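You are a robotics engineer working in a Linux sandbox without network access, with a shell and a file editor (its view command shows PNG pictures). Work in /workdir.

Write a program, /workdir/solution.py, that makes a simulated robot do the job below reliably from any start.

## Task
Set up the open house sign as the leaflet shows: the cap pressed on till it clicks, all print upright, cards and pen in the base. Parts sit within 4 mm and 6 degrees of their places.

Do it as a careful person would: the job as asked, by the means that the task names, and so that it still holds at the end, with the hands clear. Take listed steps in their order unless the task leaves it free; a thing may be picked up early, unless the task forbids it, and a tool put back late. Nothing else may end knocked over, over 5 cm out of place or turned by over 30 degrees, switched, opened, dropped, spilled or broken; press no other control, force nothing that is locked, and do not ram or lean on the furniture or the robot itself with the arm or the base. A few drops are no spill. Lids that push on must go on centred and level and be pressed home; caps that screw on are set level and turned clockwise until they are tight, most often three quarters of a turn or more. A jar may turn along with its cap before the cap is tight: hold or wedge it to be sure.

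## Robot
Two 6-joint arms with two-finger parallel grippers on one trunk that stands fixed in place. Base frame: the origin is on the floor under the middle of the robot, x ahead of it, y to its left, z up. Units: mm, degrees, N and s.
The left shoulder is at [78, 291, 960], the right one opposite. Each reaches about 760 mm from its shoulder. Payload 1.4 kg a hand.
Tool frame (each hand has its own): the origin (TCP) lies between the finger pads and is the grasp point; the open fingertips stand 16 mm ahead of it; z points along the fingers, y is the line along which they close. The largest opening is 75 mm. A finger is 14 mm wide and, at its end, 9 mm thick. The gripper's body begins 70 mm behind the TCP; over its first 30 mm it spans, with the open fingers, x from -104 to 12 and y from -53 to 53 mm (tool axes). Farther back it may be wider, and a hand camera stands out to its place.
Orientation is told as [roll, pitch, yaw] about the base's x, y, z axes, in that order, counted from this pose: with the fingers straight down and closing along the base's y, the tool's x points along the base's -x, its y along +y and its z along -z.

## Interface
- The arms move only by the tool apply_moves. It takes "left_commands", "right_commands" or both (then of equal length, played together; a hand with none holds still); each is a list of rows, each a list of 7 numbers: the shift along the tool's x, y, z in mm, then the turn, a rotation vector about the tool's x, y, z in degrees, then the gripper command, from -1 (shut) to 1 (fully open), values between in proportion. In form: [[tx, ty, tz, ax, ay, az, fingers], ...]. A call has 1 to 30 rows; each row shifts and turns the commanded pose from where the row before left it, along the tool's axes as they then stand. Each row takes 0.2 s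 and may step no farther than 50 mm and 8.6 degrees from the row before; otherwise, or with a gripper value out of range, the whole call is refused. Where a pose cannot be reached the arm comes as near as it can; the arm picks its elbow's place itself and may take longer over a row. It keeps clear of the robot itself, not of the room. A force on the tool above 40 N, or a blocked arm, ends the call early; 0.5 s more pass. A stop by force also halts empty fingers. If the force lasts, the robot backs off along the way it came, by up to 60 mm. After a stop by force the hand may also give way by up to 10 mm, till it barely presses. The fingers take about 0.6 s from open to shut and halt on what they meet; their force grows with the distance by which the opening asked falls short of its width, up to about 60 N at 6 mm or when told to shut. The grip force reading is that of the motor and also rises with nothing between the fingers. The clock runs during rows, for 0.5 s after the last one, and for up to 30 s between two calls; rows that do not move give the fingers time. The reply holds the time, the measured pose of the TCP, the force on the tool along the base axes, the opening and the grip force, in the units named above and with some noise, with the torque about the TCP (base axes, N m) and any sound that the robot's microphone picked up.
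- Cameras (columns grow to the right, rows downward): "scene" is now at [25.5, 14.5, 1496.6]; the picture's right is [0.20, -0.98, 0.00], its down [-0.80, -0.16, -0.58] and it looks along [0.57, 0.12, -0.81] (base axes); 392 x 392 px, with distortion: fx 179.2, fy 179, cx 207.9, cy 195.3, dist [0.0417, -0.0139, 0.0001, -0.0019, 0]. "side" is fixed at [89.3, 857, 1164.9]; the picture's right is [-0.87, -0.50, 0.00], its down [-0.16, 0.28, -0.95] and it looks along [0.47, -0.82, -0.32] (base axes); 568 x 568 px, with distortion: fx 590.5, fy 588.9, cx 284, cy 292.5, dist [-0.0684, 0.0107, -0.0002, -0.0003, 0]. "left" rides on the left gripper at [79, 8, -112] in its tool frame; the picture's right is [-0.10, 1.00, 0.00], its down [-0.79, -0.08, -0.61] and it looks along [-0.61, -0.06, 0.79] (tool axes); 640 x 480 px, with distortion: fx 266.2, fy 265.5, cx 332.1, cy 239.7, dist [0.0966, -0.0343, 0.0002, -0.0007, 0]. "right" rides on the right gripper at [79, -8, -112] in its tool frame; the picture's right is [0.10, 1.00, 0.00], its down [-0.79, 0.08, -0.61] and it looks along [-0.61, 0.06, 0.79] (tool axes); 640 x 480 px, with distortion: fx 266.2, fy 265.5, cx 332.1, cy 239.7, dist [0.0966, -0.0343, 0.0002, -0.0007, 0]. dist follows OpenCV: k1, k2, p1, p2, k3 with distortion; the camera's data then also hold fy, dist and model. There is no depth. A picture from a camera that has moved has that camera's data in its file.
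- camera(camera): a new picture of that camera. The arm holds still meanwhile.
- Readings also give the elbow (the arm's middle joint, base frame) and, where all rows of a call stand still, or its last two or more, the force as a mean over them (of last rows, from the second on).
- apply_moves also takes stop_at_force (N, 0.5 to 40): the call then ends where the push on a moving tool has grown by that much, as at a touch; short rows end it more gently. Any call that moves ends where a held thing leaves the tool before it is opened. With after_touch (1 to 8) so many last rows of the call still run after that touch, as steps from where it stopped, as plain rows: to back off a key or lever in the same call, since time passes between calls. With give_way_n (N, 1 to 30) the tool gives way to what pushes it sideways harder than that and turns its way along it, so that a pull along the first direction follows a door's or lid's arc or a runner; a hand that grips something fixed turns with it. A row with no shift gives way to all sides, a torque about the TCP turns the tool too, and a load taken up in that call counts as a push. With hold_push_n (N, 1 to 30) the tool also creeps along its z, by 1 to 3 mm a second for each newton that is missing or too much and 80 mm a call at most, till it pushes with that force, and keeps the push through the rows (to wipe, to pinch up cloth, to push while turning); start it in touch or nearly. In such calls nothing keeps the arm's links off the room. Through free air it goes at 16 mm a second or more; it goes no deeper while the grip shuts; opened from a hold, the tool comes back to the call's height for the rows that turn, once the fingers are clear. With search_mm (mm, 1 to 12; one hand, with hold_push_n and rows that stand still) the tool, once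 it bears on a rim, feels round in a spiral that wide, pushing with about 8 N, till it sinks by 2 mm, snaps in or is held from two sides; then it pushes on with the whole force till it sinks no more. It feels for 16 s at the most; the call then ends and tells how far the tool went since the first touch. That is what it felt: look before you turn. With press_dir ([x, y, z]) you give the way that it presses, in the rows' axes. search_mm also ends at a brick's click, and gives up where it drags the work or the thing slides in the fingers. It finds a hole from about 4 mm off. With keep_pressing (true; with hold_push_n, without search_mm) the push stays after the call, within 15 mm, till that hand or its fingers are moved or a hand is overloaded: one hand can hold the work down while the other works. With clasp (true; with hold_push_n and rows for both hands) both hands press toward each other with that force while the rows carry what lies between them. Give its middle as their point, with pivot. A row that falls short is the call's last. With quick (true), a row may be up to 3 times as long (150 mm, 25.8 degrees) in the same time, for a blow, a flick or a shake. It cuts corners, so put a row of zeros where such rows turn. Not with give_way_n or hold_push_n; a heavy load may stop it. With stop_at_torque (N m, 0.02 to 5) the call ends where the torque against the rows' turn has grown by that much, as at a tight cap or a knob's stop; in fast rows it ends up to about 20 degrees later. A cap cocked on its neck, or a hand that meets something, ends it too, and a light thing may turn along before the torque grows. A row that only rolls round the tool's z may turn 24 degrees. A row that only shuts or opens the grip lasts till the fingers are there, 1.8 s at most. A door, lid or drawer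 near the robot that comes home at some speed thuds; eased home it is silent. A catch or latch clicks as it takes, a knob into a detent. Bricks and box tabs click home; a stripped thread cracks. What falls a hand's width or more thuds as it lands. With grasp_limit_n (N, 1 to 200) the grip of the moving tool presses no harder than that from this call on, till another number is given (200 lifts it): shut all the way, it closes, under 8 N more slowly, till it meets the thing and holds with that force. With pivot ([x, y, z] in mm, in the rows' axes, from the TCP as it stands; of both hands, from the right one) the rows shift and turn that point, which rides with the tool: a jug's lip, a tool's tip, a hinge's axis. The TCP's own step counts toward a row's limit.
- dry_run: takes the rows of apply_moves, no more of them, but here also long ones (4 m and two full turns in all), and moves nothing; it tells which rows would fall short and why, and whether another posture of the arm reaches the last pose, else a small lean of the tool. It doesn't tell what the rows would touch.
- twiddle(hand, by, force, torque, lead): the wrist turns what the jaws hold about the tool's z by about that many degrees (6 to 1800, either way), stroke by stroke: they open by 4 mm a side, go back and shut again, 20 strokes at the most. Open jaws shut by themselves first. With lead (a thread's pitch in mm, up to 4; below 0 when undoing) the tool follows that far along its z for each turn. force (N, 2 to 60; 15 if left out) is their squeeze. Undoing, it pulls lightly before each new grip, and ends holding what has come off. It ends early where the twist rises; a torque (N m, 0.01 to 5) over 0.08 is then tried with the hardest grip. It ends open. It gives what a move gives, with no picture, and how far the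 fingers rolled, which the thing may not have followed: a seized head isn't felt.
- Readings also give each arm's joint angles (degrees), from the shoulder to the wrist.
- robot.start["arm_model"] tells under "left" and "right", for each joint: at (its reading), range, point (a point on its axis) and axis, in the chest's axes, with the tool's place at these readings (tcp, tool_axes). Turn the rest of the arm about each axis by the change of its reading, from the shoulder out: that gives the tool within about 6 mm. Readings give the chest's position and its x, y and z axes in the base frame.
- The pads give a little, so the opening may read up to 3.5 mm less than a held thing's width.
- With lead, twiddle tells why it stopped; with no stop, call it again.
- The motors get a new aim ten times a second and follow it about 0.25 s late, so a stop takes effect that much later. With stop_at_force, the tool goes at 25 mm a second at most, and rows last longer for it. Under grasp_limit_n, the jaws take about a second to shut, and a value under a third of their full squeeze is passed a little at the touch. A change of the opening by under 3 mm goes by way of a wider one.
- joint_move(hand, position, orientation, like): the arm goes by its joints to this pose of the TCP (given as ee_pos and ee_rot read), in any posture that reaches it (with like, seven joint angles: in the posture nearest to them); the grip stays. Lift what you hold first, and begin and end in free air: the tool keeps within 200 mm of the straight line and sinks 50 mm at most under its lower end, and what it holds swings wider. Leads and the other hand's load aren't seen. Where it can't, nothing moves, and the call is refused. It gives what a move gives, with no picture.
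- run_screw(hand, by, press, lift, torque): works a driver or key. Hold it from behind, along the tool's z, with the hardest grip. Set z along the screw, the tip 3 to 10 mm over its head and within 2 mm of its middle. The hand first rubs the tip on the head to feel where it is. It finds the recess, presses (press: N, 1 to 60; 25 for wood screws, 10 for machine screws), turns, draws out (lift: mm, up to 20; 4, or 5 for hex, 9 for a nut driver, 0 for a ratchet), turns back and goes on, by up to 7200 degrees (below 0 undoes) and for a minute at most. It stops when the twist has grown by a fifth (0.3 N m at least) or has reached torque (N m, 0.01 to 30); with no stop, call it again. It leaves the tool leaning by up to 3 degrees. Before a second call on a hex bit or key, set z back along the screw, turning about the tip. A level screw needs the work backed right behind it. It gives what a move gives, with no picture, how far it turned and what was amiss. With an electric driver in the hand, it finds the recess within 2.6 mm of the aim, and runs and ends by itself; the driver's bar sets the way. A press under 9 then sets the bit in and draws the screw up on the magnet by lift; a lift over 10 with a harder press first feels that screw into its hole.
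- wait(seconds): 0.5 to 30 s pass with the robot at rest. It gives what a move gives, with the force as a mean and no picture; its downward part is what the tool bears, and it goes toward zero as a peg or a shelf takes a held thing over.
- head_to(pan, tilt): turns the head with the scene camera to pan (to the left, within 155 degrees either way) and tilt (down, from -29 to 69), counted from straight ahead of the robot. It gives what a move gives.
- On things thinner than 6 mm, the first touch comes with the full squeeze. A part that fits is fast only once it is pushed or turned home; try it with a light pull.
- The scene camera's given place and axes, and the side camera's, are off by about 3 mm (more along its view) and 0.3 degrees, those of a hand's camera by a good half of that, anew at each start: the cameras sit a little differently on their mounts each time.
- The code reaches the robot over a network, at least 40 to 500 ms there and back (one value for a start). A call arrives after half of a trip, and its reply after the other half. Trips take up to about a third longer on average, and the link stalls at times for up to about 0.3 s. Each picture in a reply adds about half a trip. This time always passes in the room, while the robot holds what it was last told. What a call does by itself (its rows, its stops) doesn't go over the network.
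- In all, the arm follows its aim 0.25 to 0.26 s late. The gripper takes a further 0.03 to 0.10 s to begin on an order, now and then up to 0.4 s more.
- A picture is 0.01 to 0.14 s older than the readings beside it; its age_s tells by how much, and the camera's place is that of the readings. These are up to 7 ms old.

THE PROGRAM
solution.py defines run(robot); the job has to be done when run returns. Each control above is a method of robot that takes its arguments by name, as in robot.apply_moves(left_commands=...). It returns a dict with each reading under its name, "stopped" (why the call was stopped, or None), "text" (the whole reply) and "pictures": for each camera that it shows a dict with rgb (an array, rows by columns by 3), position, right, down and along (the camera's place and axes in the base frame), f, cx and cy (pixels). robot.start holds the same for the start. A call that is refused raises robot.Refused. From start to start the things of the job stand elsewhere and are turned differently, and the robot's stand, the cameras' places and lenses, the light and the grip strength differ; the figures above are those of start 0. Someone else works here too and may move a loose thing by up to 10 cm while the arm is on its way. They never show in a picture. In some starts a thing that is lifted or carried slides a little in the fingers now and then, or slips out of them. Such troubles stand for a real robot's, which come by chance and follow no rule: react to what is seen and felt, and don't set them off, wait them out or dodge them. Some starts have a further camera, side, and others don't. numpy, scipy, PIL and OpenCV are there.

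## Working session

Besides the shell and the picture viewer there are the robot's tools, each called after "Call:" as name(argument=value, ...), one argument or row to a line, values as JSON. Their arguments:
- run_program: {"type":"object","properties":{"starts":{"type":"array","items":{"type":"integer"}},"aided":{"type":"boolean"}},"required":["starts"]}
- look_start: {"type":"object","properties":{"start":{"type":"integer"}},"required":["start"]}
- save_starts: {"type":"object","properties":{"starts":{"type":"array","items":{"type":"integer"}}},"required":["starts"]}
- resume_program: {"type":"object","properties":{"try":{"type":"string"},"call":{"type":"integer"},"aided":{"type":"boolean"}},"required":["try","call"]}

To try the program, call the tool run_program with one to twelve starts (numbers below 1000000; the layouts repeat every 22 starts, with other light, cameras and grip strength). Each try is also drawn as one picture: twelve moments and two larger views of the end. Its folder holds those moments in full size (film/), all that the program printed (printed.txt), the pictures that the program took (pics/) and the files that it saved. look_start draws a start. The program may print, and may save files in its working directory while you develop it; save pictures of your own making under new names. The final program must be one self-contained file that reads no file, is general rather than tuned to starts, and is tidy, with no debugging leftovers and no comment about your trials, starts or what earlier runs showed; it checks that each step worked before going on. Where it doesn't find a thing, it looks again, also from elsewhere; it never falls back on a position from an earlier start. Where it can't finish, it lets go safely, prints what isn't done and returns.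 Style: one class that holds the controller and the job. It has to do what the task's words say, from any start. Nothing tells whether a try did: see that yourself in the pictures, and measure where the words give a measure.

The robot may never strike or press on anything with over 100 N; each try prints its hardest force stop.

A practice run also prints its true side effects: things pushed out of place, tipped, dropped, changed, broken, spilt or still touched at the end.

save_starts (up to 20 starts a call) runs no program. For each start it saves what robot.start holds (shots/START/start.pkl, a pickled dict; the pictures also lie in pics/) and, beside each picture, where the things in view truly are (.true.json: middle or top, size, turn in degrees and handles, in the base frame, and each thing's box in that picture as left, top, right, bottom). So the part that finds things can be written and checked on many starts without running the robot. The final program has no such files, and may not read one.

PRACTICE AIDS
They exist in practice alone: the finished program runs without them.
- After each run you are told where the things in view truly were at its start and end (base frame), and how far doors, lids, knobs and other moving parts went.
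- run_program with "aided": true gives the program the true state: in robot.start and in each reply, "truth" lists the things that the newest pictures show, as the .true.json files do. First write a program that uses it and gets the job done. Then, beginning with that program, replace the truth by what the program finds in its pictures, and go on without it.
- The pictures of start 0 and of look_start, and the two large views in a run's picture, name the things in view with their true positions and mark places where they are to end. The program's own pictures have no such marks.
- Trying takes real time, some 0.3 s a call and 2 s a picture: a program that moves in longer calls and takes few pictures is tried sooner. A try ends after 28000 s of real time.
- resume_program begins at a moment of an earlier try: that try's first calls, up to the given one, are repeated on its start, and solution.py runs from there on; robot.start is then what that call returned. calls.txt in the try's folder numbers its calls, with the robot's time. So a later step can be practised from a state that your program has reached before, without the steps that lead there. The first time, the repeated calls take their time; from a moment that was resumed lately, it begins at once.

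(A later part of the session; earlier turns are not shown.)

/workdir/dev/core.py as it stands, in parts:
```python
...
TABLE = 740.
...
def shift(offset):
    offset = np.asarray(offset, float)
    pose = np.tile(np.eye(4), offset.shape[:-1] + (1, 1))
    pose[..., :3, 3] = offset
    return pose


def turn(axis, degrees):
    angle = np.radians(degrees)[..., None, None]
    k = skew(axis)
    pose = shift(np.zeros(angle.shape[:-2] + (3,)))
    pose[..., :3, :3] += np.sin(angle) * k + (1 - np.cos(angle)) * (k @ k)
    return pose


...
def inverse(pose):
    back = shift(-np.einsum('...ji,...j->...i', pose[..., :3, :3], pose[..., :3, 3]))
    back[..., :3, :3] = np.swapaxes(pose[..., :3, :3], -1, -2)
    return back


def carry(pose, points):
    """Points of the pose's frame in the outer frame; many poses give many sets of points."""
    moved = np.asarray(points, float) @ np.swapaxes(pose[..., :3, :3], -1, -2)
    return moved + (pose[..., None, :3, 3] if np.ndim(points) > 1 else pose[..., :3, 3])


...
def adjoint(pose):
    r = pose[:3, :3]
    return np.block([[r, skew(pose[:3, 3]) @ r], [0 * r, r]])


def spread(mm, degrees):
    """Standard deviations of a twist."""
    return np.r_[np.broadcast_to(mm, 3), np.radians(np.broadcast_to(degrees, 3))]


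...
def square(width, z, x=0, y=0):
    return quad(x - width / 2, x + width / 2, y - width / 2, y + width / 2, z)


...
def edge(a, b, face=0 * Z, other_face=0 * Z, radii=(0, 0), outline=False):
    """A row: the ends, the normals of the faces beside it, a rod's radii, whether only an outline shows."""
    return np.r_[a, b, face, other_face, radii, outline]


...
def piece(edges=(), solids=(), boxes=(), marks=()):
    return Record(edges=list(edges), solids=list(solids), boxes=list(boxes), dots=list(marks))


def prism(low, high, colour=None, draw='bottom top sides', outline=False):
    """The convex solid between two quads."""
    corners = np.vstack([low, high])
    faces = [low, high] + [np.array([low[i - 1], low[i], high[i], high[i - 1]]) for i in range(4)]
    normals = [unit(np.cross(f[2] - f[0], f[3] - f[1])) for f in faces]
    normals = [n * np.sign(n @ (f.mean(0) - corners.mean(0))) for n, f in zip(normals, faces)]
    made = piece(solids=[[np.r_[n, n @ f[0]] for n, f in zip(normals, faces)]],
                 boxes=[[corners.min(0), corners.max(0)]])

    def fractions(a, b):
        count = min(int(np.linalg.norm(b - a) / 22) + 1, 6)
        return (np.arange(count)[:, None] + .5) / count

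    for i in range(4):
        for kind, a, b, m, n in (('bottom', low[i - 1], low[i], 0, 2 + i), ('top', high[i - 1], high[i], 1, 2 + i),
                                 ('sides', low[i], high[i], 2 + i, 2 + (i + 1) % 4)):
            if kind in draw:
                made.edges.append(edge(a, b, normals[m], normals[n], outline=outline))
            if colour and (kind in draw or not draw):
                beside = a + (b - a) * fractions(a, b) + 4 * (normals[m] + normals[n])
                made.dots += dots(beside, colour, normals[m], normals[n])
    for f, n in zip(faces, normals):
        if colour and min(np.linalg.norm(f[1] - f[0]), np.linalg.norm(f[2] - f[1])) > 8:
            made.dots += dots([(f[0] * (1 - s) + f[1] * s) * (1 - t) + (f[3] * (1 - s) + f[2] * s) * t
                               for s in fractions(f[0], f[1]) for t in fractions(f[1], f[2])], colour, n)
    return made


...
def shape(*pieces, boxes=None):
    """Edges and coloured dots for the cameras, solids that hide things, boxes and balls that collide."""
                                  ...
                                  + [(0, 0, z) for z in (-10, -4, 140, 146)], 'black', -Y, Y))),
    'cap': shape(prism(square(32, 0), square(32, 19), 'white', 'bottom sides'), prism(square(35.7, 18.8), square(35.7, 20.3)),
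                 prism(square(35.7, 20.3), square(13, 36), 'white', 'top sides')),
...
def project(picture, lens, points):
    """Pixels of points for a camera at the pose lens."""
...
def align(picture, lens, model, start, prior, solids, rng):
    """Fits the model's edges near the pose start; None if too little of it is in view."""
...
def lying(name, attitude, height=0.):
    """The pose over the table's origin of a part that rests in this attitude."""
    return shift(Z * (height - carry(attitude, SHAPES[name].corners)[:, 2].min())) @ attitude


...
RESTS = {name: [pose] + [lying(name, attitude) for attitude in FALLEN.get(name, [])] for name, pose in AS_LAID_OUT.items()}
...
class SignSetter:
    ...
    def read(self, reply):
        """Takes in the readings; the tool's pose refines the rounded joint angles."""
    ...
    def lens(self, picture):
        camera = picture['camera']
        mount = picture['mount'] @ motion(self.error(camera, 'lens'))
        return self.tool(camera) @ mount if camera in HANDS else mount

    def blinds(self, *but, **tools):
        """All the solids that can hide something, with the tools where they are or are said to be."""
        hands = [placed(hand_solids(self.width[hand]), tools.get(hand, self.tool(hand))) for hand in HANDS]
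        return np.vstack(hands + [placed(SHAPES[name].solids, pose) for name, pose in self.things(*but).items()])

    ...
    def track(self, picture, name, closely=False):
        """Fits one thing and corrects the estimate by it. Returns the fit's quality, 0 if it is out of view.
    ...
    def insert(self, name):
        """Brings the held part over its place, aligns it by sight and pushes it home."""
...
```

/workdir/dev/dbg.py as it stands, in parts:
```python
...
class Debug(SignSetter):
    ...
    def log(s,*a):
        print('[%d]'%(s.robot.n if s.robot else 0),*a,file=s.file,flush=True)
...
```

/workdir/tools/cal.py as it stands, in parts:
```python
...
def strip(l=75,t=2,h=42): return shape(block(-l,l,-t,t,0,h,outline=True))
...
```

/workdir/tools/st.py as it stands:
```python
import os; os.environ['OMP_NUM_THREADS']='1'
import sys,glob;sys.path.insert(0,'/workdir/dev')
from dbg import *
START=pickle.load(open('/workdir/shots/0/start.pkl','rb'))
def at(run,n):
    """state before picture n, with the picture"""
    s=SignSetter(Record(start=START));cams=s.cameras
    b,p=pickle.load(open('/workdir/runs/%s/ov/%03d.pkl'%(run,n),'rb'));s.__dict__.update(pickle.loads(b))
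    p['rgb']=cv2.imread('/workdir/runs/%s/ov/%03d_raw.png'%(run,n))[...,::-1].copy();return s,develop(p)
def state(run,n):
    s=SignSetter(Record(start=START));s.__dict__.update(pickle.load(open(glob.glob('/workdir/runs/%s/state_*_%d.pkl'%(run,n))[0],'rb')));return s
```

```bash
cd /workdir; python3 - <<'E'
import glob,re
# finds after the first search: score, rival, best track quality, and what happened next
for r in sorted(glob.glob('runs/03[2-7]_*')):
    try: L=open(r+'/log.txt',errors='ignore').read().split('\n')
    except: continue
    found=False; first=[]
    for i,l in enumerate(L):
        if 'FOUND' in l: found=True
        m=re.match(r'\[(\d+)\] tracked (\w+) (.*)',l)
        if m and m[2] in ('base','post','arm','cap','panel','strip','cards','pen','leaflet') and m[3].strip():
            q=sorted(map(float,m[3].split()))[::-1]
            prev=[x for x in L[max(0,i-3):i] if ' find '+m[2] in x]
            if not found: first.append('%s %.2f'%(m[2][:3],q[0])); continue
            nxt=[x for x in L[i:i+60] if 'SETBACK' in x or 'in hand' in x or 'DRAG' in x]
            print(r[5:],m[1],m[2],prev[-1].split(' ',3)[3][:50] if prev else '', 'Q',q[:3],'|',nxt[0][:60] if nxt else '')
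    #print(r[5:],'first',first)
E
```

```text
032_start276 78 post 0.49(493,197,-89) 0.26(487,198,91) 0.12(427,196,91 Q [1.0, 1.0, 1.0] | [88] in hand [-0.1  0.3 -0.5  0.1 -0.3 -0. ] width 24.9 lag 
032_start276 168 arm 0.42(572,260,-13) 0.11(576,275,-12) 0.10(569,268,- Q [0.93, 0.91, 0.9] | [181] in hand [-0.7  0.3  0.9 -0.1 -0.9 -0.3] width 31.4 lag
032_start276 252 cap 0.44(365,374,-21) 0.44(365,374,159) 0.42(365,374,- Q [0.8, 0.75, 0.66] | [261] in hand [ 0.8 -0.2 -0.2 -0.3  1.1 -0.1] width 34.3 lag
032_start276 348 panel 0.19(560,-196,-109) 0.12(530,-179,74) 0.09(493,-18 Q [0.85, 0.79, 0.71] | [348] SETBACK panel no way to bring it to its place ['work',
032_start276 454 panel 0.30(569,-192,-109) 0.16(529,-180,70) 0.10(556,-24 Q [0.67, 0.62, 0.59] | [454] SETBACK panel no way to bring it to its place ['work',
032_start276 512 panel 0.32(568,-195,-109) 0.14(527,-183,68) 0.12(570,-18 Q [0.88, 0.86, 0.68] | [512] SETBACK panel no way to bring it to its place ['work',
032_start279 54 post 0.55(359,374,-87) 0.25(355,374,92) 0.22(304,371,92 Q [0.97, 0.88, 0.81] | [63] in hand [-0.7  0.3 -0.   0.1 -0.   0.4] width 25.3 lag 
032_start279 136 arm 0.50(618,542,40) 0.16(600,538,40) 0.16(610,549,41) Q [0.96, 0.95, 0.89] | [146] in hand [ 0.2  0.2  1.3  0.1 -0.2 -0. ] width 31.2 lag
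032_start279 238 cap 0.51(428,646,-123) 0.50(427,646,146) 0.50(427,646, Q [0.87, 0.8, 0.0] | [248] in hand [-0.4  0.4  0.2  0.9  1.6 -0.9] width 34.7 lag
032_start280 53 post 0.54(487,260,-90) 0.26(483,260,90) 0.16(430,260,90 Q [0.94, 0.87, 0.86] | [64] in hand [-17.5  -0.6 -11.5  -0.   -1.1   0. ] width 24.
032_start280 86 post 0.52(479,258,-91) 0.25(476,259,89) 0.23(424,261,88 Q [0.89, 0.83, 0.82] | [96] in hand [-0.2 -0.2  1.  -0.3 -0.2 -0.1] width 25.1 lag 
032_start280 184 arm 0.45(653,357,-9) 0.12(657,373,-7) 0.12(654,367,171 Q [0.88, 0.84, 0.83] | [193] in hand [-0.3 -0.1  1.1  0.1 -0.2 -0.5] width 31.4 lag
032_start280 264 cap 0.59(397,409,-83) 0.59(397,409,6) 0.57(397,409,96) Q [0.89, 0.81, 0.8] | [275] in hand [ 0.7 -0.1  0.4  0.4  0.  -0.7] width 34.6 lag
032_start280 507 panel 0.20(185,311,89) 0.05(182,314,135) 0.05(179,328,-1 Q [0.89, 0.0, 0.0] | [507] SETBACK panel no way to bring it to its place ['work',
032_start280 616 panel 0.18(183,319,89) 0.13(568,11,-42) 0.07(173,313,0)  Q [1.0, 0.91, 0.69] | [616] SETBACK panel no way to bring it to its place ['work',
032_start280 707 panel 0.17(576,3,-42) 0.07(249,89,-90) 0.06(606,-8,-132) Q [0.77, 0.62, 0.58] | [707] SETBACK panel no way to bring it to its place ['work',
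032_start280 827 panel 0.16(574,5,-44) 0.06(629,-27,-132) 0.06(550,-17,13 Q [0.7, 0.68, 0.67] | [827] SETBACK panel no way to bring it to its place ['work',
032_start282 106 post 0.57(475,315,-85) 0.37(422,311,94) 0.18(477,315,95 Q [1.0, 0.96, 0.92] | [115] in hand [-0.6  0.3 -0.2  0.1  0.1  0.1] width 25.3 lag
032_start282 198 arm 0.50(489,375,11) 0.21(326,350,-168) 0.10(485,383,1 Q [0.94, 0.92, 0.91] | [209] in hand [ 0.7  0.1  1.6 -0.2 -0.1  0.4] width 31.2 lag
032_start282 283 cap 0.55(473,482,-135) 0.55(473,482,-45) 0.55(473,482, Q [0.88, 0.84, 0.83] | [294] in hand [ 0.  -0.3 -0.3 -0.8  2.1 -0.2] width 34.5 lag
032_start282 371 panel 0.32(699,-219,-109) 0.17(752,-217,-60) 0.14(663,-1 Q [0.93, 0.0, 0.0] | [381] in hand [-1.3  0.1  0.1 -0.5  0.6  0. ] width 19.3 lag
032_start282 445 strip 0.34(534,-126,-108) 0.31(534,-126,71) 0.25(526,-12 Q [0.86, 0.72, 0.7] | [456] SETBACK strip the grip missed ['work', 'bring', 'bring
032_start282 477 strip 0.29(541,-129,72) 0.28(541,-129,-107) 0.25(518,-12 Q [0.71, 0.65, 0.61] | [480] SETBACK strip it is not where it was ['work', 'bring',
032_start282 557 strip 0.31(536,-126,72) 0.29(536,-126,-107) 0.14(529,-12 Q [0.79, 0.75, 0.0] | [570] SETBACK strip the grip missed ['work', 'bring', 'bring
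032_start282 592 strip 0.44(528,-124,-107) 0.25(540,-127,72) 0.23(540,-12 Q [1.0, 0.72, 0.0] | [618] SETBACK strip the hand does not get there ['work', 'br
032_start282 707 strip 0.39(537,-129,63) 0.39(537,-129,-116) 0.13(508,-11 Q [0.0, 0.0, 0.0] | [707] SETBACK strip no way to bring it to its place ['work',
032_start282 728 strip 0.37(537,-129,-116) 0.37(537,-129,63) 0.11(652,586 Q [0.0, 0.0, 0.0] | [728] SETBACK strip no way to bring it to its place ['work',
032_start282 765 strip 0.34(537,-130,63) 0.34(537,-130,-116) 0.12(609,572 Q [0.0, 0.0, 0.0] | [765] SETBACK strip no way to bring it to its place ['work',
032_start283 54 post 0.44(549,274,-83) 0.18(494,268,95) 0.16(809,321,96 Q [0.95, 0.91, 0.88] | [65] in hand [ 0.3 -0.1 -0.1  0.1  0.2  0.6] width 25.1 lag 
032_start283 157 arm 0.45(570,426,13) 0.14(558,431,15) 0.12(564,440,15) Q [0.99, 0.9, 0.9] | [167] in hand [ 0.3 -0.1  1.2 -0.1 -0.   0.1] width 31.3 lag
032_start283 237 cap 0.63(467,519,-112) 0.63(467,519,-22) 0.63(467,519, Q [0.91, 0.83, 0.82] | [246] in hand [0.5 0.2 0.5 0.5 2.7 0.4] width 34.6 lag [-0.7
032_start283 325 panel 0.29(686,-55,-77) 0.14(653,-63,103) 0.13(647,-81,1 Q [0.73, 0.64, 0.61] | [325] SETBACK panel no way to bring it to its place ['work',
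032_start283 350 panel 0.25(681,-57,-78) 0.12(642,-49,-168) 0.11(653,-61, Q [0.82, 0.8, 0.73] | [350] SETBACK panel no way to bring it to its place ['work',
032_start285 64 post 0.52(464,315,-101) 0.33(409,324,78) 0.23(464,314,7 Q [0.97, 0.97, 0.95] | [75] in hand [-0.1  0.1 -0.2  0.1  0.3  0.3] width 24.8 lag 
032_start285 195 arm 0.45(350,548,-14) 0.19(353,564,-12) 0.13(640,68,94 Q [0.92, 0.91, 0.88] | [205] in hand [ 0.8 -0.7 -0.1 -0.6  0.2 -0.8] width 31.2 lag
032_start285 290 cap 0.24(211,280,-123) 0.14(209,286,46) 0.11(214,274,- Q [0.69, 0.53, 0.52] | [290] SETBACK cap no way to bring it to its place ['work', '
032_start285 320 cap 0.18(514,811,7) 0.08(213,277,-147) 0.06(213,277,29 Q [0.64, 0.58, 0.57] | [320] SETBACK cap no way to bring it to its place ['work', '
032_start285 381 cap 0.22(665,94,149) 0.19(668,143,-4) 0.16(674,138,146 Q [0.54, 0.53, 0.52] | [381] SETBACK cap no way to bring it to its place ['work', '
032_start285 420 cap 0.31(211,279,-129) 0.18(208,279,-168) 0.17(204,285 Q [0.65, 0.61, 0.0] | [420] SETBACK cap no way to bring it to its place ['work', '
032_start285 449 cap 0.20(514,808,-14) 0.09(181,-10,-107) 0.07(183,-3,6 Q [0.59, 0.57, 0.55] | [449] SETBACK cap no way to bring it to its place ['work', '
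032_start285 485 cap 0.18(508,812,9) 0.13(213,272,-147) 0.13(213,272,12 Q [0.55, 0.55, 0.52] | [485] SETBACK cap no way to bring it to its place ['work', '
032_start285 514 cap 0.19(218,284,50) 0.18(218,275,-131) 0.17(218,284,- Q [0.49, 0.49, 0.0] | [520] SETBACK cap it is not where it was ['work', 'bring', '
032_start285 564 cap 0.22(209,285,52) 0.14(203,276,157) 0.13(200,285,-1 Q [0.7, 0.4, 0.38] | [564] SETBACK cap no way to bring it to its place ['work', '
032_start285 594 cap 0.28(212,282,-127) 0.24(212,282,52) 0.24(212,281,- Q [0.57, 0.55, 0.41] | [597] SETBACK cap it is not where it was ['work', 'bring', '
032_start285 665 cap 0.23(208,278,164) 0.18(210,288,-41) 0.17(211,280,- Q [0.59, 0.54, 0.43] | [665] SETBACK cap no way to bring it to its place ['work', '
032_start285 688 cap 0.25(211,287,-53) 0.18(213,284,16) 0.16(206,285,10 Q [0.49, 0.41, 0.0] | [691] SETBACK cap it is not where it was ['work', 'bring', '
035_start298 55 base 0.62(501,73,-66) 0.25(504,74,113) 0.04(476,132,113 Q [1.0, 0.99, 0.98] | [66] in hand [ 0.2  0.1 -0.  -0.3  0.1  0.1] width 16.1 lag 
035_start298 88 base 0.65(466,33,-26) 0.21(465,33,153) 0.02(459,27,5) 0 Q [1.0, 1.0, 0.99] | [99] in hand [-0.5  0.8  0.1 -0.4  0.   0.7] width 25.0 lag 
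035_start298 363 strip 0.35(565,-174,-108) 0.34(565,-174,71) 0.26p(557,-1 Q [0.97, 0.94, 0.94] | [363] DRAG strip right 12 [ 564.5 -175.1  742. ] 72 -> [ 542
035_start298 375 strip 0.37(554,-177,-110) 0.37(554,-177,69) 0.16p(535,-1 Q [1.0, 0.98] | [375] DRAG strip right 2 [ 554.7 -177.   742. ] 69 -> [ 544.
035_start298 384 strip 0.34(548,-181,-114) 0.34(548,-181,65) 0.13(560,-15 Q [1.0, 0.97] | [384] DRAG strip right 2 [ 548.2 -181.5  742. ] 66 -> [ 539.
035_start298 393 strip 0.35(547,-181,66) 0.35(547,-181,-113) 0.25p(546,-1 Q [0.96, 0.95] | [393] DRAG strip right 2 [ 547.1 -181.2  742. ] 66 -> [ 536.
035_start298 402 strip 0.37(543,-182,64) 0.37(543,-182,-115) 0.17p(541,-1 Q [1.0, 0.87] | [412] in hand [-0.4 -0.4  0.9  0.3 -0.3  0.8] width 40.5 lag
035_start298 435 strip 0.39(551,-185,-115) 0.38(551,-185,64) 0.22p(547,-1 Q [1.0, 0.98, 0.96] | [435] DRAG strip right 2 [ 552.2 -184.8  742. ] 65 -> [ 537.
035_start298 445 strip 0.32(548,-185,65) 0.32(550,-186,-114) 0.20p(544,-1 Q [0.94, 0.67] | [445] DRAG strip right 2 [ 550.6 -186.5  742. ] 66 -> [ 535.
035_start298 454 strip 0.32(544,-189,66) 0.32(544,-189,-113) 0.19p(542,-1 Q [0.96, 0.91] | [454] DRAG strip right 2 [ 543.6 -189.7  742. ] 66 -> [ 542.
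035_start298 463 strip 0.29(543,-189,-113) 0.28(543,-189,66) 0.08(531,-18 Q [1.0, 0.88] | [463] DRAG strip right 12 [ 543.8 -189.8  742. ] 67 -> [ 535
035_start298 474 strip 0.37(543,-190,-113) 0.33(543,-190,66) 0.14(533,-21 Q [1.0, 0.86] | [474] DRAG strip right 12 [ 543.6 -190.4  742. ] 67 -> [ 536
035_start298 485 strip 0.38(542,-188,-113) 0.37(542,-188,66) 0.23p(541,-1 Q [0.98, 0.82] | [485] DRAG strip right 2 [ 542.4 -188.   742. ] 66 -> [ 541.
035_start298 494 strip 0.38(541,-188,64) 0.38(541,-188,-115) 0.15p(521,-1 Q [1.0, 0.82] | [516] SETBACK strip the grip missed ['work', 'bring', 'bring
035_start298 685 strip 0.40(676,318,-50) 0.40(676,318,129) 0.23(649,296,- Q [1.0, 1.0, 0.0] | [685] DRAG strip left 9 [676.8 318.4 742. ] -50 -> [626.9 32
035_start298 694 strip 0.41(637,320,-43) 0.41(637,320,136) 0.11p(537,566, Q [1.0, 0.99] | [694] DRAG strip left 9 [637.3 320.7 742. ] -43 -> [625.3 32
035_start298 704 strip 0.43(638,328,-36) 0.42(638,328,143) 0.09(535,570,- Q [1.0, 1.0] | [715] in hand [ 0.7  0.  -1.  -0.7 -0.7 -0.9] width 40.7 lag
035_start298 832 cards 0.75(415,-148,-103) 0.69(415,-148,76) 0.17p(401,-1 Q [0.97, 0.95, 0.95] | [846] in hand [ 2.8 -0.4 -0.7 -0.3 -2.  -0.8] width 49.7 lag
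035_start301 207 base 0.52(397,233,-161) 0.19(397,233,18) 0.05(478,259,1 Q [1.0, 1.0, 0.98] | [218] in hand [-0.3  0.  -0.8 -0.2 -0.6  0.6] width 25.2 lag
035_start301 494 strip 0.54p(499,-53,-99) 0.53p(499,-53,-99) 0.36(503,-60 Q [1.0, 1.0, 0.95] | [494] SETBACK strip no way to bring it to its place ['work',
035_start302 220 panel 0.29p(544,-65,100) 0.13p(569,-59,-77) 0.11(593,-60 Q [0.83, 0.81, 0.69] | [236] in hand [ 2.1 -0.3 -0.6 -0.9 -5.1  1.1] width 19.0 lag
035_start302 369 cards 0.68(425,-62,-74) 0.61(425,-62,105) 0.31(691,163,1 Q [1.0, 0.95, 0.93] | [381] in hand [ 1.   0.2  1.2  0.   0.  -0.2] width 49.7 lag
035_start302 496 pen 0.51p(460,-155,-94) 0.50p(460,-155,-94) 0.47(470,- Q [0.94, 0.93, 0.93] | [505] in hand [-0.6 -0.7 -0.6  0.3 -1.6  0.2] width 10.0 lag
035_start304 58 base 0.66(533,89,166) 0.27(534,90,-13) 0.02(534,90,132) Q [1.0, 1.0, 1.0] | [71] in hand [-0.2 -0.2 -0.1  0.1  0.5 -0.5] width 15.8 lag 
035_start304 94 base 0.73(550,115,168) 0.28(550,115,-11) 0.06(466,62,-1 Q [1.0, 1.0, 0.99] | [107] in hand [ 1.5 -0.1  0.4 -0.3  0.8  0.1] width 15.9 lag
035_start304 155 base 0.66(534,115,-113) 0.29(533,116,66) 0.07(507,51,-1 Q [1.0, 1.0, 1.0] | [167] in hand [ 0.1  0.4  0.9 -0.2 -0.2 -0.1] width 15.8 lag
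035_start304 446 panel 0.26p(644,-81,-133) 0.11p(640,-102,-42) 0.09(652,- Q [0.84, 0.8, 0.77] | [446] DRAG panel right 35 [646.8 -80.5 743.6] -131 -> [ 553.
035_start304 462 panel 0.22p(647,-90,-130) 0.09p(610,-6,50) 0.08(651,-75, Q [0.78, 0.73, 0.67] | [462] DRAG panel right 35 [650.  -90.7 743.6] -129 -> [ 515.
035_start304 505 panel 0.29p(618,-82,-96) 0.11p(615,-78,-108) 0.06(628,-9 Q [0.91, 0.87, 0.84] | [516] SETBACK panel the grip missed ['work', 'bring', 'bring
035_start304 549 panel 0.29p(580,-110,-65) 0.09(590,-115,-70) 0.07(608,-1 Q [0.83, 0.81, 0.74] | [549] DRAG panel right 11 [ 582.5 -110.6  743.6] -68 -> [ 53
035_start304 568 panel 0.28p(592,-113,-40) 0.09(606,-116,-47) 0.07p(634,- Q [0.88, 0.82, 0.82] | [568] DRAG panel right 24 [ 593.6 -113.   743.6] -43 -> [ 54
035_start304 584 panel 0.31(557,-128,9) 0.08(564,-162,-170) 0.08p(549,-12 Q [0.76, 0.73, 0.63] | [584] DRAG panel right 11 [ 558.8 -127.9  743.6] 9 -> [ 468.
035_start304 598 panel 0.25(485,-171,-3) 0.13(483,-203,175) 0.05(492,-216 Q [0.78, 0.71, 0.66] | [612] in hand [0.2 0.8 0.6 0.2 0.8 2.6] width 19.7 lag [ 0.4
035_start304 692 cards 0.56(412,-73,-125) 0.50(412,-73,54) 0.12p(794,-82, Q [0.99, 0.97, 0.95] | [710] in hand [-1.4 -1.1  0.6 -0.1 -2.7  0.3] width 2.9 lag 
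035_start304 795 cards 0.65(428,-46,-94) 0.60(428,-46,85) 0.11p(816,-79,- Q [0.96, 0.95, 0.93] | [809] in hand [ 0.6  0.2 -0.3 -0.8  0.9 -1. ] width 49.6 lag
035_start304 893 pen 0.62(436,-221,-75) 0.59p(435,-221,-76) 0.58p(435,- Q [0.92, 0.9, 0.73] | [893] SETBACK pen no way to bring it to its place ['work', '
035_start305 224 panel 0.28p(636,25,-52) 0.05(218,359,-67) 0.05(592,-48,- Q [1.0, 1.0, 0.8] | [224] SETBACK panel there is no way to drag it ['work', 'bri
035_start305 361 panel 0.31p(639,28,-51) 0.17(655,15,-53) 0.10p(609,0,130 Q [0.79, 0.79, 0.66] | [361] SETBACK panel there is no way to drag it ['work', 'bri
035_start305 393 panel 0.28p(637,25,-52) 0.09p(606,0,132) 0.08p(594,7,-57 Q [0.89, 0.86, 0.82] | [393] SETBACK panel there is no way to drag it ['work', 'bri
035_start305 421 panel 0.30p(635,26,-51) 0.15p(607,0,131) 0.08(573,82,177 Q [0.78, 0.76, 0.71] | [421] SETBACK panel there is no way to drag it ['work', 'bri
035_start305 481 panel 0.30p(634,24,-51) 0.20p(633,25,-54) 0.15p(612,1,13 Q [0.9, 0.81, 0.72] | [481] SETBACK panel there is no way to drag it ['work', 'bri
035_start307 270 strip 0.42p(556,-10,-96) 0.39(554,-6,-101) 0.34p(560,5,7 Q [1.0, 0.92, 0.85] | [270] SETBACK strip no way to bring it to its place ['work',
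036_start320 332 cards 0.73(401,-157,-112) 0.66(401,-157,67) 0.22(388,-14 Q [1.0, 1.0, 0.97] | [344] in hand [-1.4 -0.5  0.4  0.1  0.1  0.3] width 49.9 lag
036_start323 217 cap 0.51(430,543,141) 0.50(430,543,-39) 0.42(429,543,5 Q [0.76, 0.76, 0.69] | [226] in hand [-0.5 -0.1  0.9 -0.3  0.2 -0.3] width 34.7 lag
037_start330 183 cap 0.29(428,97,-20) 0.29(428,97,160) 0.27p(434,101,71 Q [0.62, 0.6, 0.57] | [191] SETBACK cap it is not where it was ['bring', 'bring', 
037_start330 214 cap 0.27(424,94,139) 0.25p(433,96,-114) 0.24(434,99,15 Q [0.61, 0.52, 0.49] | [219] SETBACK cap it is not where it was ['bring', 'bring', 
037_start330 258 cap 0.32(423,95,136) 0.26(431,103,-14) 0.26(428,103,64 Q [0.6, 0.53, 0.48] | [263] SETBACK cap it is not where it was ['bring', 'bring', 
037_start330 283 cap 0.30p(434,102,-19) 0.27(432,101,69) 0.26(435,101,1 Q [0.69, 0.59, 0.47] | [292] SETBACK cap it is not where it was ['bring', 'bring', 
037_start330 336 cap 0.24(427,90,129) 0.23(435,111,-4) 0.22p(428,92,129 Q [0.59, 0.58, 0.54] | [341] SETBACK cap it is not where it was ['bring', 'bring', 
037_start330 377 cap 0.30p(429,103,71) 0.22(427,89,137) 0.21p(432,96,-1 Q [0.76, 0.63, 0.56] | [392] in hand [-0.2  0.3  3.   0.2  6.7  0.3] width 34.6 lag
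037_start330 443 panel 0.32(604,115,-59) 0.14p(247,121,-89) 0.14p(581,79, Q [0.9, 0.88, 0.83] | [443] SETBACK panel there is no way to drag it ['bring', 'br
037_start330 501 strip 0.32p(486,-230,-70) 0.32(486,-228,109) 0.31(486,-2 Q [1.0, 0.86, 0.85] | [501] DRAG strip right 2 [ 486.1 -229.   742. ] 109 -> [ 428
037_start330 510 strip 0.33(426,-231,-36) 0.33(426,-230,143) 0.25p(424,-2 Q [0.89, 0.68] | [520] in hand [ 0.  -1.   0.7  0.5 -0.4 -1.1] width 40.5 lag
037_start330 598 cards 0.56(352,14,-53) 0.52(352,15,126) 0.24(718,-126,89 Q [1.0, 1.0, 0.8] | [614] in hand [-3.5  0.4 -0.6 -0.4  0.5  1.9] width 49.9 lag
037_start330 804 pen 0.50p(323,-155,-81) 0.49(322,-155,-82) 0.47p(323,- Q [1.0, 0.9, 0.84] | [817] in hand [-0.9  0.6  4.6 -0.  -1.   0.2] width 10.1 lag
037_start332 163 cap 0.48(386,297,-94) 0.21(380,306,-1) 0.15(381,301,10 Q [0.93, 0.83, 0.79] | [168] SETBACK cap it is not where it was ['bring', 'bring', 
037_start332 190 cap 0.50(352,369,170) 0.50(352,369,-9) 0.50(352,369,80 Q [0.85, 0.78, 0.7] | [202] in hand [-0.8 -0.   0.6 -0.3  0.3  0. ] width 34.6 lag
037_start332 319 panel 0.17p(687,46,-87) 0.10(683,41,-82) 0.06p(136,49,89 Q [0.79, 0.76, 0.76] | [319] SETBACK panel there is no way to drag it ['bring', 'br
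037_start335 254 cap 0.19(627,794,-6) 0.17p(621,789,1) 0.15(746,-1,-137 Q [0.69, 0.56, 0.54] | [254] SETBACK cap no way to bring it to its place ['bring', 
037_start335 307 cap 0.22(739,133,68) 0.19(745,134,-60) 0.13p(738,9,-13 Q [0.65, 0.64, 0.59] | [307] SETBACK cap no way to bring it to its place ['bring', 
037_start337 192 cap 0.21(709,337,80) 0.20p(713,335,89) 0.14(749,47,-99 Q [0.62, 0.6, 0.55] | [196] SETBACK cap it is not where it was ['bring', 'bring', 
037_start337 223 cap 0.22p(568,760,3) 0.20(566,761,9) 0.14p(709,328,87) Q [0.62, 0.54, 0.0] | [223] SETBACK cap no way to bring it to its place ['bring', 
037_start339 207 cap 0.18(594,707,-66) 0.14p(588,704,-71) 0.13p(689,-19 Q [0.55, 0.5, 0.45] | [207] SETBACK cap no way to bring it to its place ['bring', 
037_start339 256 cap 0.18p(586,689,-73) 0.16(592,687,-75) 0.08p(847,169 Q [0.6, 0.57, 0.55] | [256] SETBACK cap no way to bring it to its place ['bring', 
037_start339 306 panel 0.35p(542,44,-14) 0.09p(565,71,-12) 0.09(565,71,-4 Q [0.98, 0.8, 0.73] | [317] in hand [ 1.2  0.1  0.4 -0.1  0.2  0.2] width 19.1 lag
037_start339 395 strip 0.27p(556,-211,-84) 0.23p(590,-215,-83) 0.22(588,- Q [0.8, 0.74, 0.66] | [395] SETBACK strip no way to bring it to its place ['bring'
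037_start339 461 cards 0.68(398,-99,-70) 0.62(398,-99,109) 0.22(729,155,- Q [1.0, 1.0, 0.97] | [474] in hand [-0.5 -1.1 -0.  -0.1 -1.1  1.9] width 50.3 lag
037_start339 649 pen 0.21(501,30,-103) 0.17(562,8,74) 0.15(456,37,-104) Q [1.0, 1.0, 0.96] | [649] SETBACK pen no way to bring it to its place ['bring', 
037_start339 705 pen 0.21(453,42,-104) 0.17(455,35,75) 0.12(630,591,114 Q [1.0, 0.85, 0.82] | [705] SETBACK pen no way to bring it to its place ['bring', 
037_start343 201 cap 0.22(542,771,168) 0.16(541,769,162) 0.13(778,287,2 Q [0.63, 0.0, 0.0] | [205] SETBACK cap it is not where it was ['bring', 'bring', 
037_start343 241 cap 0.26(644,814,-25) 0.15(482,4,-28) 0.14p(487,17,20) Q [0.58, 0.56, 0.0] | [241] SETBACK cap no way to bring it to its place ['bring', 
```

```bash
cd /workdir; cat tools/ov.py; sed -n '/DROP cap/,$p' runs/037_start330/log.txt | cut -c1-190 | head -50
```

```text
import sys;sys.path.insert(0,'/workdir/tools')
from st import *
# ov.py run cols calls... : whole pictures with the model's edges
run,cols=sys.argv[1],int(sys.argv[2]);t=[];W=1280//cols
for n in map(int,sys.argv[3:]):
    s,p=at(run,n)
    for k in GRASPS:
        if k in s.pose: s.track(p,k)
    im=cv2.resize(np.ascontiguousarray(overlay(s,p,sc=2 if cols==1 else 1)),(W,W*3//4),interpolation=cv2.INTER_AREA);cv2.putText(im,'%d %s'%(n,p['camera']),(4,18),0,.6,(0,255,255),2);t.append(im)
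while len(t)%cols: t.append(t[0]*0)
cv2.imwrite('/workdir/view/a.png',np.vstack([np.hstack(t[i:i+cols]) for i in range(0,len(t),cols)]))
[162] DROP cap carry [444.4 142.5 905.2]
[163] REPLY apply_moves None ['heard: thud'] thud
[163] grip left 59.4 -> 59.3 0.0
[164] grip left 0 -> 0.1 45.6
[164] SETBACK cap the held thing left the tool ['bring', 'bring', 'insert', 'insert', 'carry_to', 'travel', 'glide', 'drop']
[164] SAVED setback
[165] grip left 12.1 -> 11.9 0.1
[166] grip right 75.0 -> 74.9 0.0
[168] look left  ~ bas 0.96 pan 0.87 car 1.00
[170] look left  ~ bas 0.95 pos 1.00 arm 0.87 pan 0.63 str 0.78
[172] look left  ~ bas 0.97 pos 0.79 arm 0.74
[174] look left  ~ bas 0.96 pos 1.00
[177] look right  ~ bas 0.98 pan 0.65 str 0.93 car 0.79 pen 0.83
[179] look right  ~ bas 0.96 pos 0.90 arm 0.72 pan 0.87 str 0.86
[181] look right  ~ bas 0.98 pos 0.77 arm 0.98 car 0.92 pen 0.82
[183] look right  ~ bas 0.96 pos 0.86 arm 0.88 car 1.00
[183] find cap 0.29(428,97,-20) 0.29(428,97,160) 0.27p(434,101,71) 0.25p(434,101,-107) 0.24(436,104,-108) 0.22(430,101,69) 0.21p(430,100,77) 0.20(426,102,79)
[183] tracked cap 0.60 0.50 0.00 0.57 0.62 0.00 0.55 0.48
[183] TAKE cap left 30
[183] route left False None 0.0s
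[184] route left False 3 11.7s
[186] look left  ~ bas 0.95 cap 0.76 car 0.88 pen 0.89
[190] look left cap 0.53[-12.9   4.9  -0.9] ~ bas 0.96 pos 1.00 car 0.87 pen 0.88
[191] look left cap 0.51[-12.9   4.9  -0.8] ~ bas 0.97 pos 0.89 car 0.87 pen 0.88
[191] SETBACK cap it is not where it was ['bring', 'bring', 'take', 'take', 'take', 'confirm']
[191] SAVED setback
[192] grip left 72.3 -> 72.0 0.1
[193] grip right 75.0 -> 74.9 0.0
[196] look left  ~ bas 0.94 pos 1.00 cap 0.66 pan 0.77 car 1.00 pen 1.00
[198] look left  ~ bas 0.95 pos 0.89 arm 0.86 cap 0.55
[200] look left  ~ bas 0.99 pos 0.98
[202] look left  ~ cap 0.56
[205] look right  ~ bas 0.97 pos 1.00 arm 0.93 cap 0.43 str 0.94 car 0.92 pen 0.83
[207] look right  ~ bas 0.97 pos 0.92 arm 0.92 cap 0.42 pan 0.94 str 0.95
[209] look right  ~ bas 0.99 pos 0.83 arm 0.89 cap 0.45 pan 0.84 car 1.00 pen 0.91
[211] look right  ~ bas 0.99 pos 0.80 arm 0.89 cap 0.42 car 1.00
[211] find cap 0.24p(427,98,142) 0.20(433,100,-115) 0.19(431,103,50) 0.18p(431,100,84) 0.17(430,102,-6) 0.16(422,91,131) 0.15(430,101,89) 0.15(433,102,-99)
[214] look left  ~ bas 0.96 pos 1.00 car 0.98 pen 1.00
[214] find cap 0.27(424,94,139) 0.25p(433,96,-114) 0.24(434,99,157) 0.19(430,106,39) 0.19(433,99,-122) 0.18p(425,92,135) 0.18p(429,99,84) 0.18(429,103,-7)
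[214] tracked cap 0.52 0.43 0.00 0.49 0.47 0.61 0.42 0.41 0.49
[214] TAKE cap left 25
[216] look left  ~ bas 0.94 pos 1.00 cap 0.42
[218] look left cap 0.42[-19.2  -3.6   2.6] ~ bas 0.90
[219] look left cap 0.33[-19.2  -3.6   2.6] ~ bas 0.96
[219] SETBACK cap it is not where it was ['bring', 'bring', 'take', 'take', 'take', 'confirm']
[219] SAVED setback
[220] grip left 72.1 -> 72.1 0.1
[221] grip right 75.0 -> 74.9 0.0
[221] route left False 5 14.5s
[226] watch left from [ 12.  327.5  93.9] doubt 1.98
```

```bash
cd /workdir; python3 - <<'E'
import sys;sys.path.insert(0,'tools')
from st import *
t=[]
for n in (168,170,186,190,196,198,214,218):
    s,p=at('037_start330',n)
    u=project(p,s.lens(p),np.array([440,95,755.]))
    im=p['rgb'][...,::-1]
    d=np.linalg.norm(s.lens(p)[:3,3]-(440,95,755)); r=int(60*266/d)
    c=cv2.getRectSubPix(np.ascontiguousarray(im),(2*r,2*r),tuple(map(float,u)))
    t.append(cv2.resize(c,(300,300),interpolation=cv2.INTER_CUBIC)[::-1,::-1])
cv2.imwrite('view/a.png',np.vstack([np.hstack(t[:4]),np.hstack(t[4:])]))
E
```

```text
(no output)
```

View /workdir/view/a.png

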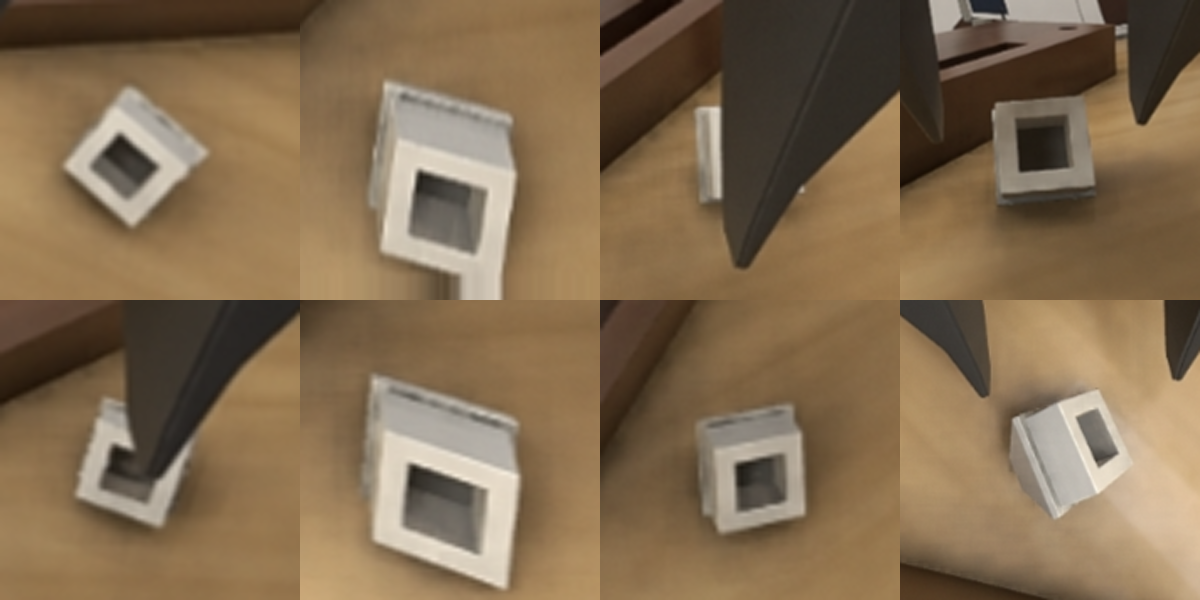

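```bash
cd /workdir; cat tools/st.py; python3 - <<'E'
import sys;sys.path.insert(0,'tools')
from st import *
import core
hole=piece(edge(a,b,-Z,-Z) for a,b in zip(square(18.5,0),np.roll(square(18.5,0),1,0)))
M=shape(prism(square(32, 0), square(32, 19), 'white', 'bottom sides'), prism(square(35.7, 18.8), square(35.7, 20.3)),
                 prism(square(35.7, 20.3), square(13, 36), 'white', 'top sides'),hole)
rng=np.random.default_rng(0)
for n in (168,190,198,214,218):
    s,p=at('037_start330',n)
    for k in ('base','post'): s.track(p,k)
    lens=s.lens(p);R=[]
    for i in range(250):
        P=shift((441+rng.normal()*3,96+rng.normal()*3,TABLE))@turn(Z,rng.uniform(0,360))@lying('cap',turn(X,-rng.uniform(115,180)))
        P=shift(np.r_[(441,96)-carry(P,M.centre)[:2],0])@P
        root=adjoint(inverse(P)@shift(carry(P,M.centre)))*spread((5,5,2),8)
        f=align(p,lens,M,P,root@root.T,s.blinds('cap'),rng)
        if f: R.append((f.quality,f.count,f.pose))
    R.sort(key=lambda r:-r[0]*min(r[1],60))
    for q,c,P in R[:2]: print(n,'%.2f'%q,c,carry(P,M.centre),'z axis',P[:3,2].round(2).tolist(),'tilt %.1f'%np.degrees(np.arccos(P[2,2])),'x,y up',P[2,:2].round(2).tolist(),'low %.1f'%(carry(P,np.vstack([M.edges[:,:3],M.edges[:,3:6]]))[:,2].min()-TABLE))
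for r in RESTS['cap']: print(carry(r,np.vstack([M.edges[:,:3],M.edges[:,3:6]]))[:,2].min(), carry(r,M.centre))
E
```

```text
import os; os.environ['OMP_NUM_THREADS']='1'
import sys,glob;sys.path.insert(0,'/workdir/dev')
from dbg import *
START=pickle.load(open('/workdir/shots/0/start.pkl','rb'))
def at(run,n):
    """state before picture n, with the picture"""
    s=SignSetter(Record(start=START));cams=s.cameras
    b,p=pickle.load(open('/workdir/runs/%s/ov/%03d.pkl'%(run,n),'rb'));s.__dict__.update(pickle.loads(b))
    p['rgb']=cv2.imread('/workdir/runs/%s/ov/%03d_raw.png'%(run,n))[...,::-1].copy();return s,develop(p)
def state(run,n):
    s=SignSetter(Record(start=START));s.__dict__.update(pickle.load(open(glob.glob('/workdir/runs/%s/state_*_%d.pkl'%(run,n))[0],'rb')));return s
168 0.86 55 [432.7 102.4 763.2] z axis [0.77, -0.26, -0.58] tilt 125.4 x,y up [-0.02, -0.82] low 7.1
168 0.86 55 [432.  100.2 763. ] z axis [0.73, -0.38, -0.57] tilt 125.1 x,y up [0.07, -0.81] low 5.8
190 0.82 95 [436.8  99.8 756.7] z axis [0.8, -0.28, -0.52] tilt 121.5 x,y up [-0.0, -0.85] low 0.2
190 0.78 94 [437.6  99.4 758. ] z axis [0.85, -0.3, -0.44] tilt 116.3 x,y up [-0.0, -0.9] low 0.9
198 0.83 55 [434.  101.9 762.6] z axis [0.73, -0.29, -0.62] tilt 128.6 x,y up [0.02, -0.78] low 6.2
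198 0.79 55 [434.  101.8 762.6] z axis [0.72, -0.29, -0.62] tilt 128.6 x,y up [0.02, -0.78] low 6.2
214 0.88 61 [434.4 102.  763.6] z axis [0.77, -0.31, -0.56] tilt 124.1 x,y up [0.02, -0.83] low 7.3
214 0.87 59 [435.7 101.1 762.3] z axis [0.79, -0.31, -0.53] tilt 121.8 x,y up [0.02, -0.85] low 5.6
218 0.79 114 [437.5  99.5 755.1] z axis [0.77, -0.29, -0.56] tilt 124.4 x,y up [-0.0, -0.83] low -1.0
218 0.75 112 [437.6  99.8 755. ] z axis [0.78, -0.28, -0.56] tilt 124.4 x,y up [-0.02, -0.82] low -1.4
0.0 [ 0.  0. 18.]
0.0 [ 0.  17.9 17.7]
9.193972619059785 [ 0.  14.6 25. ]
```

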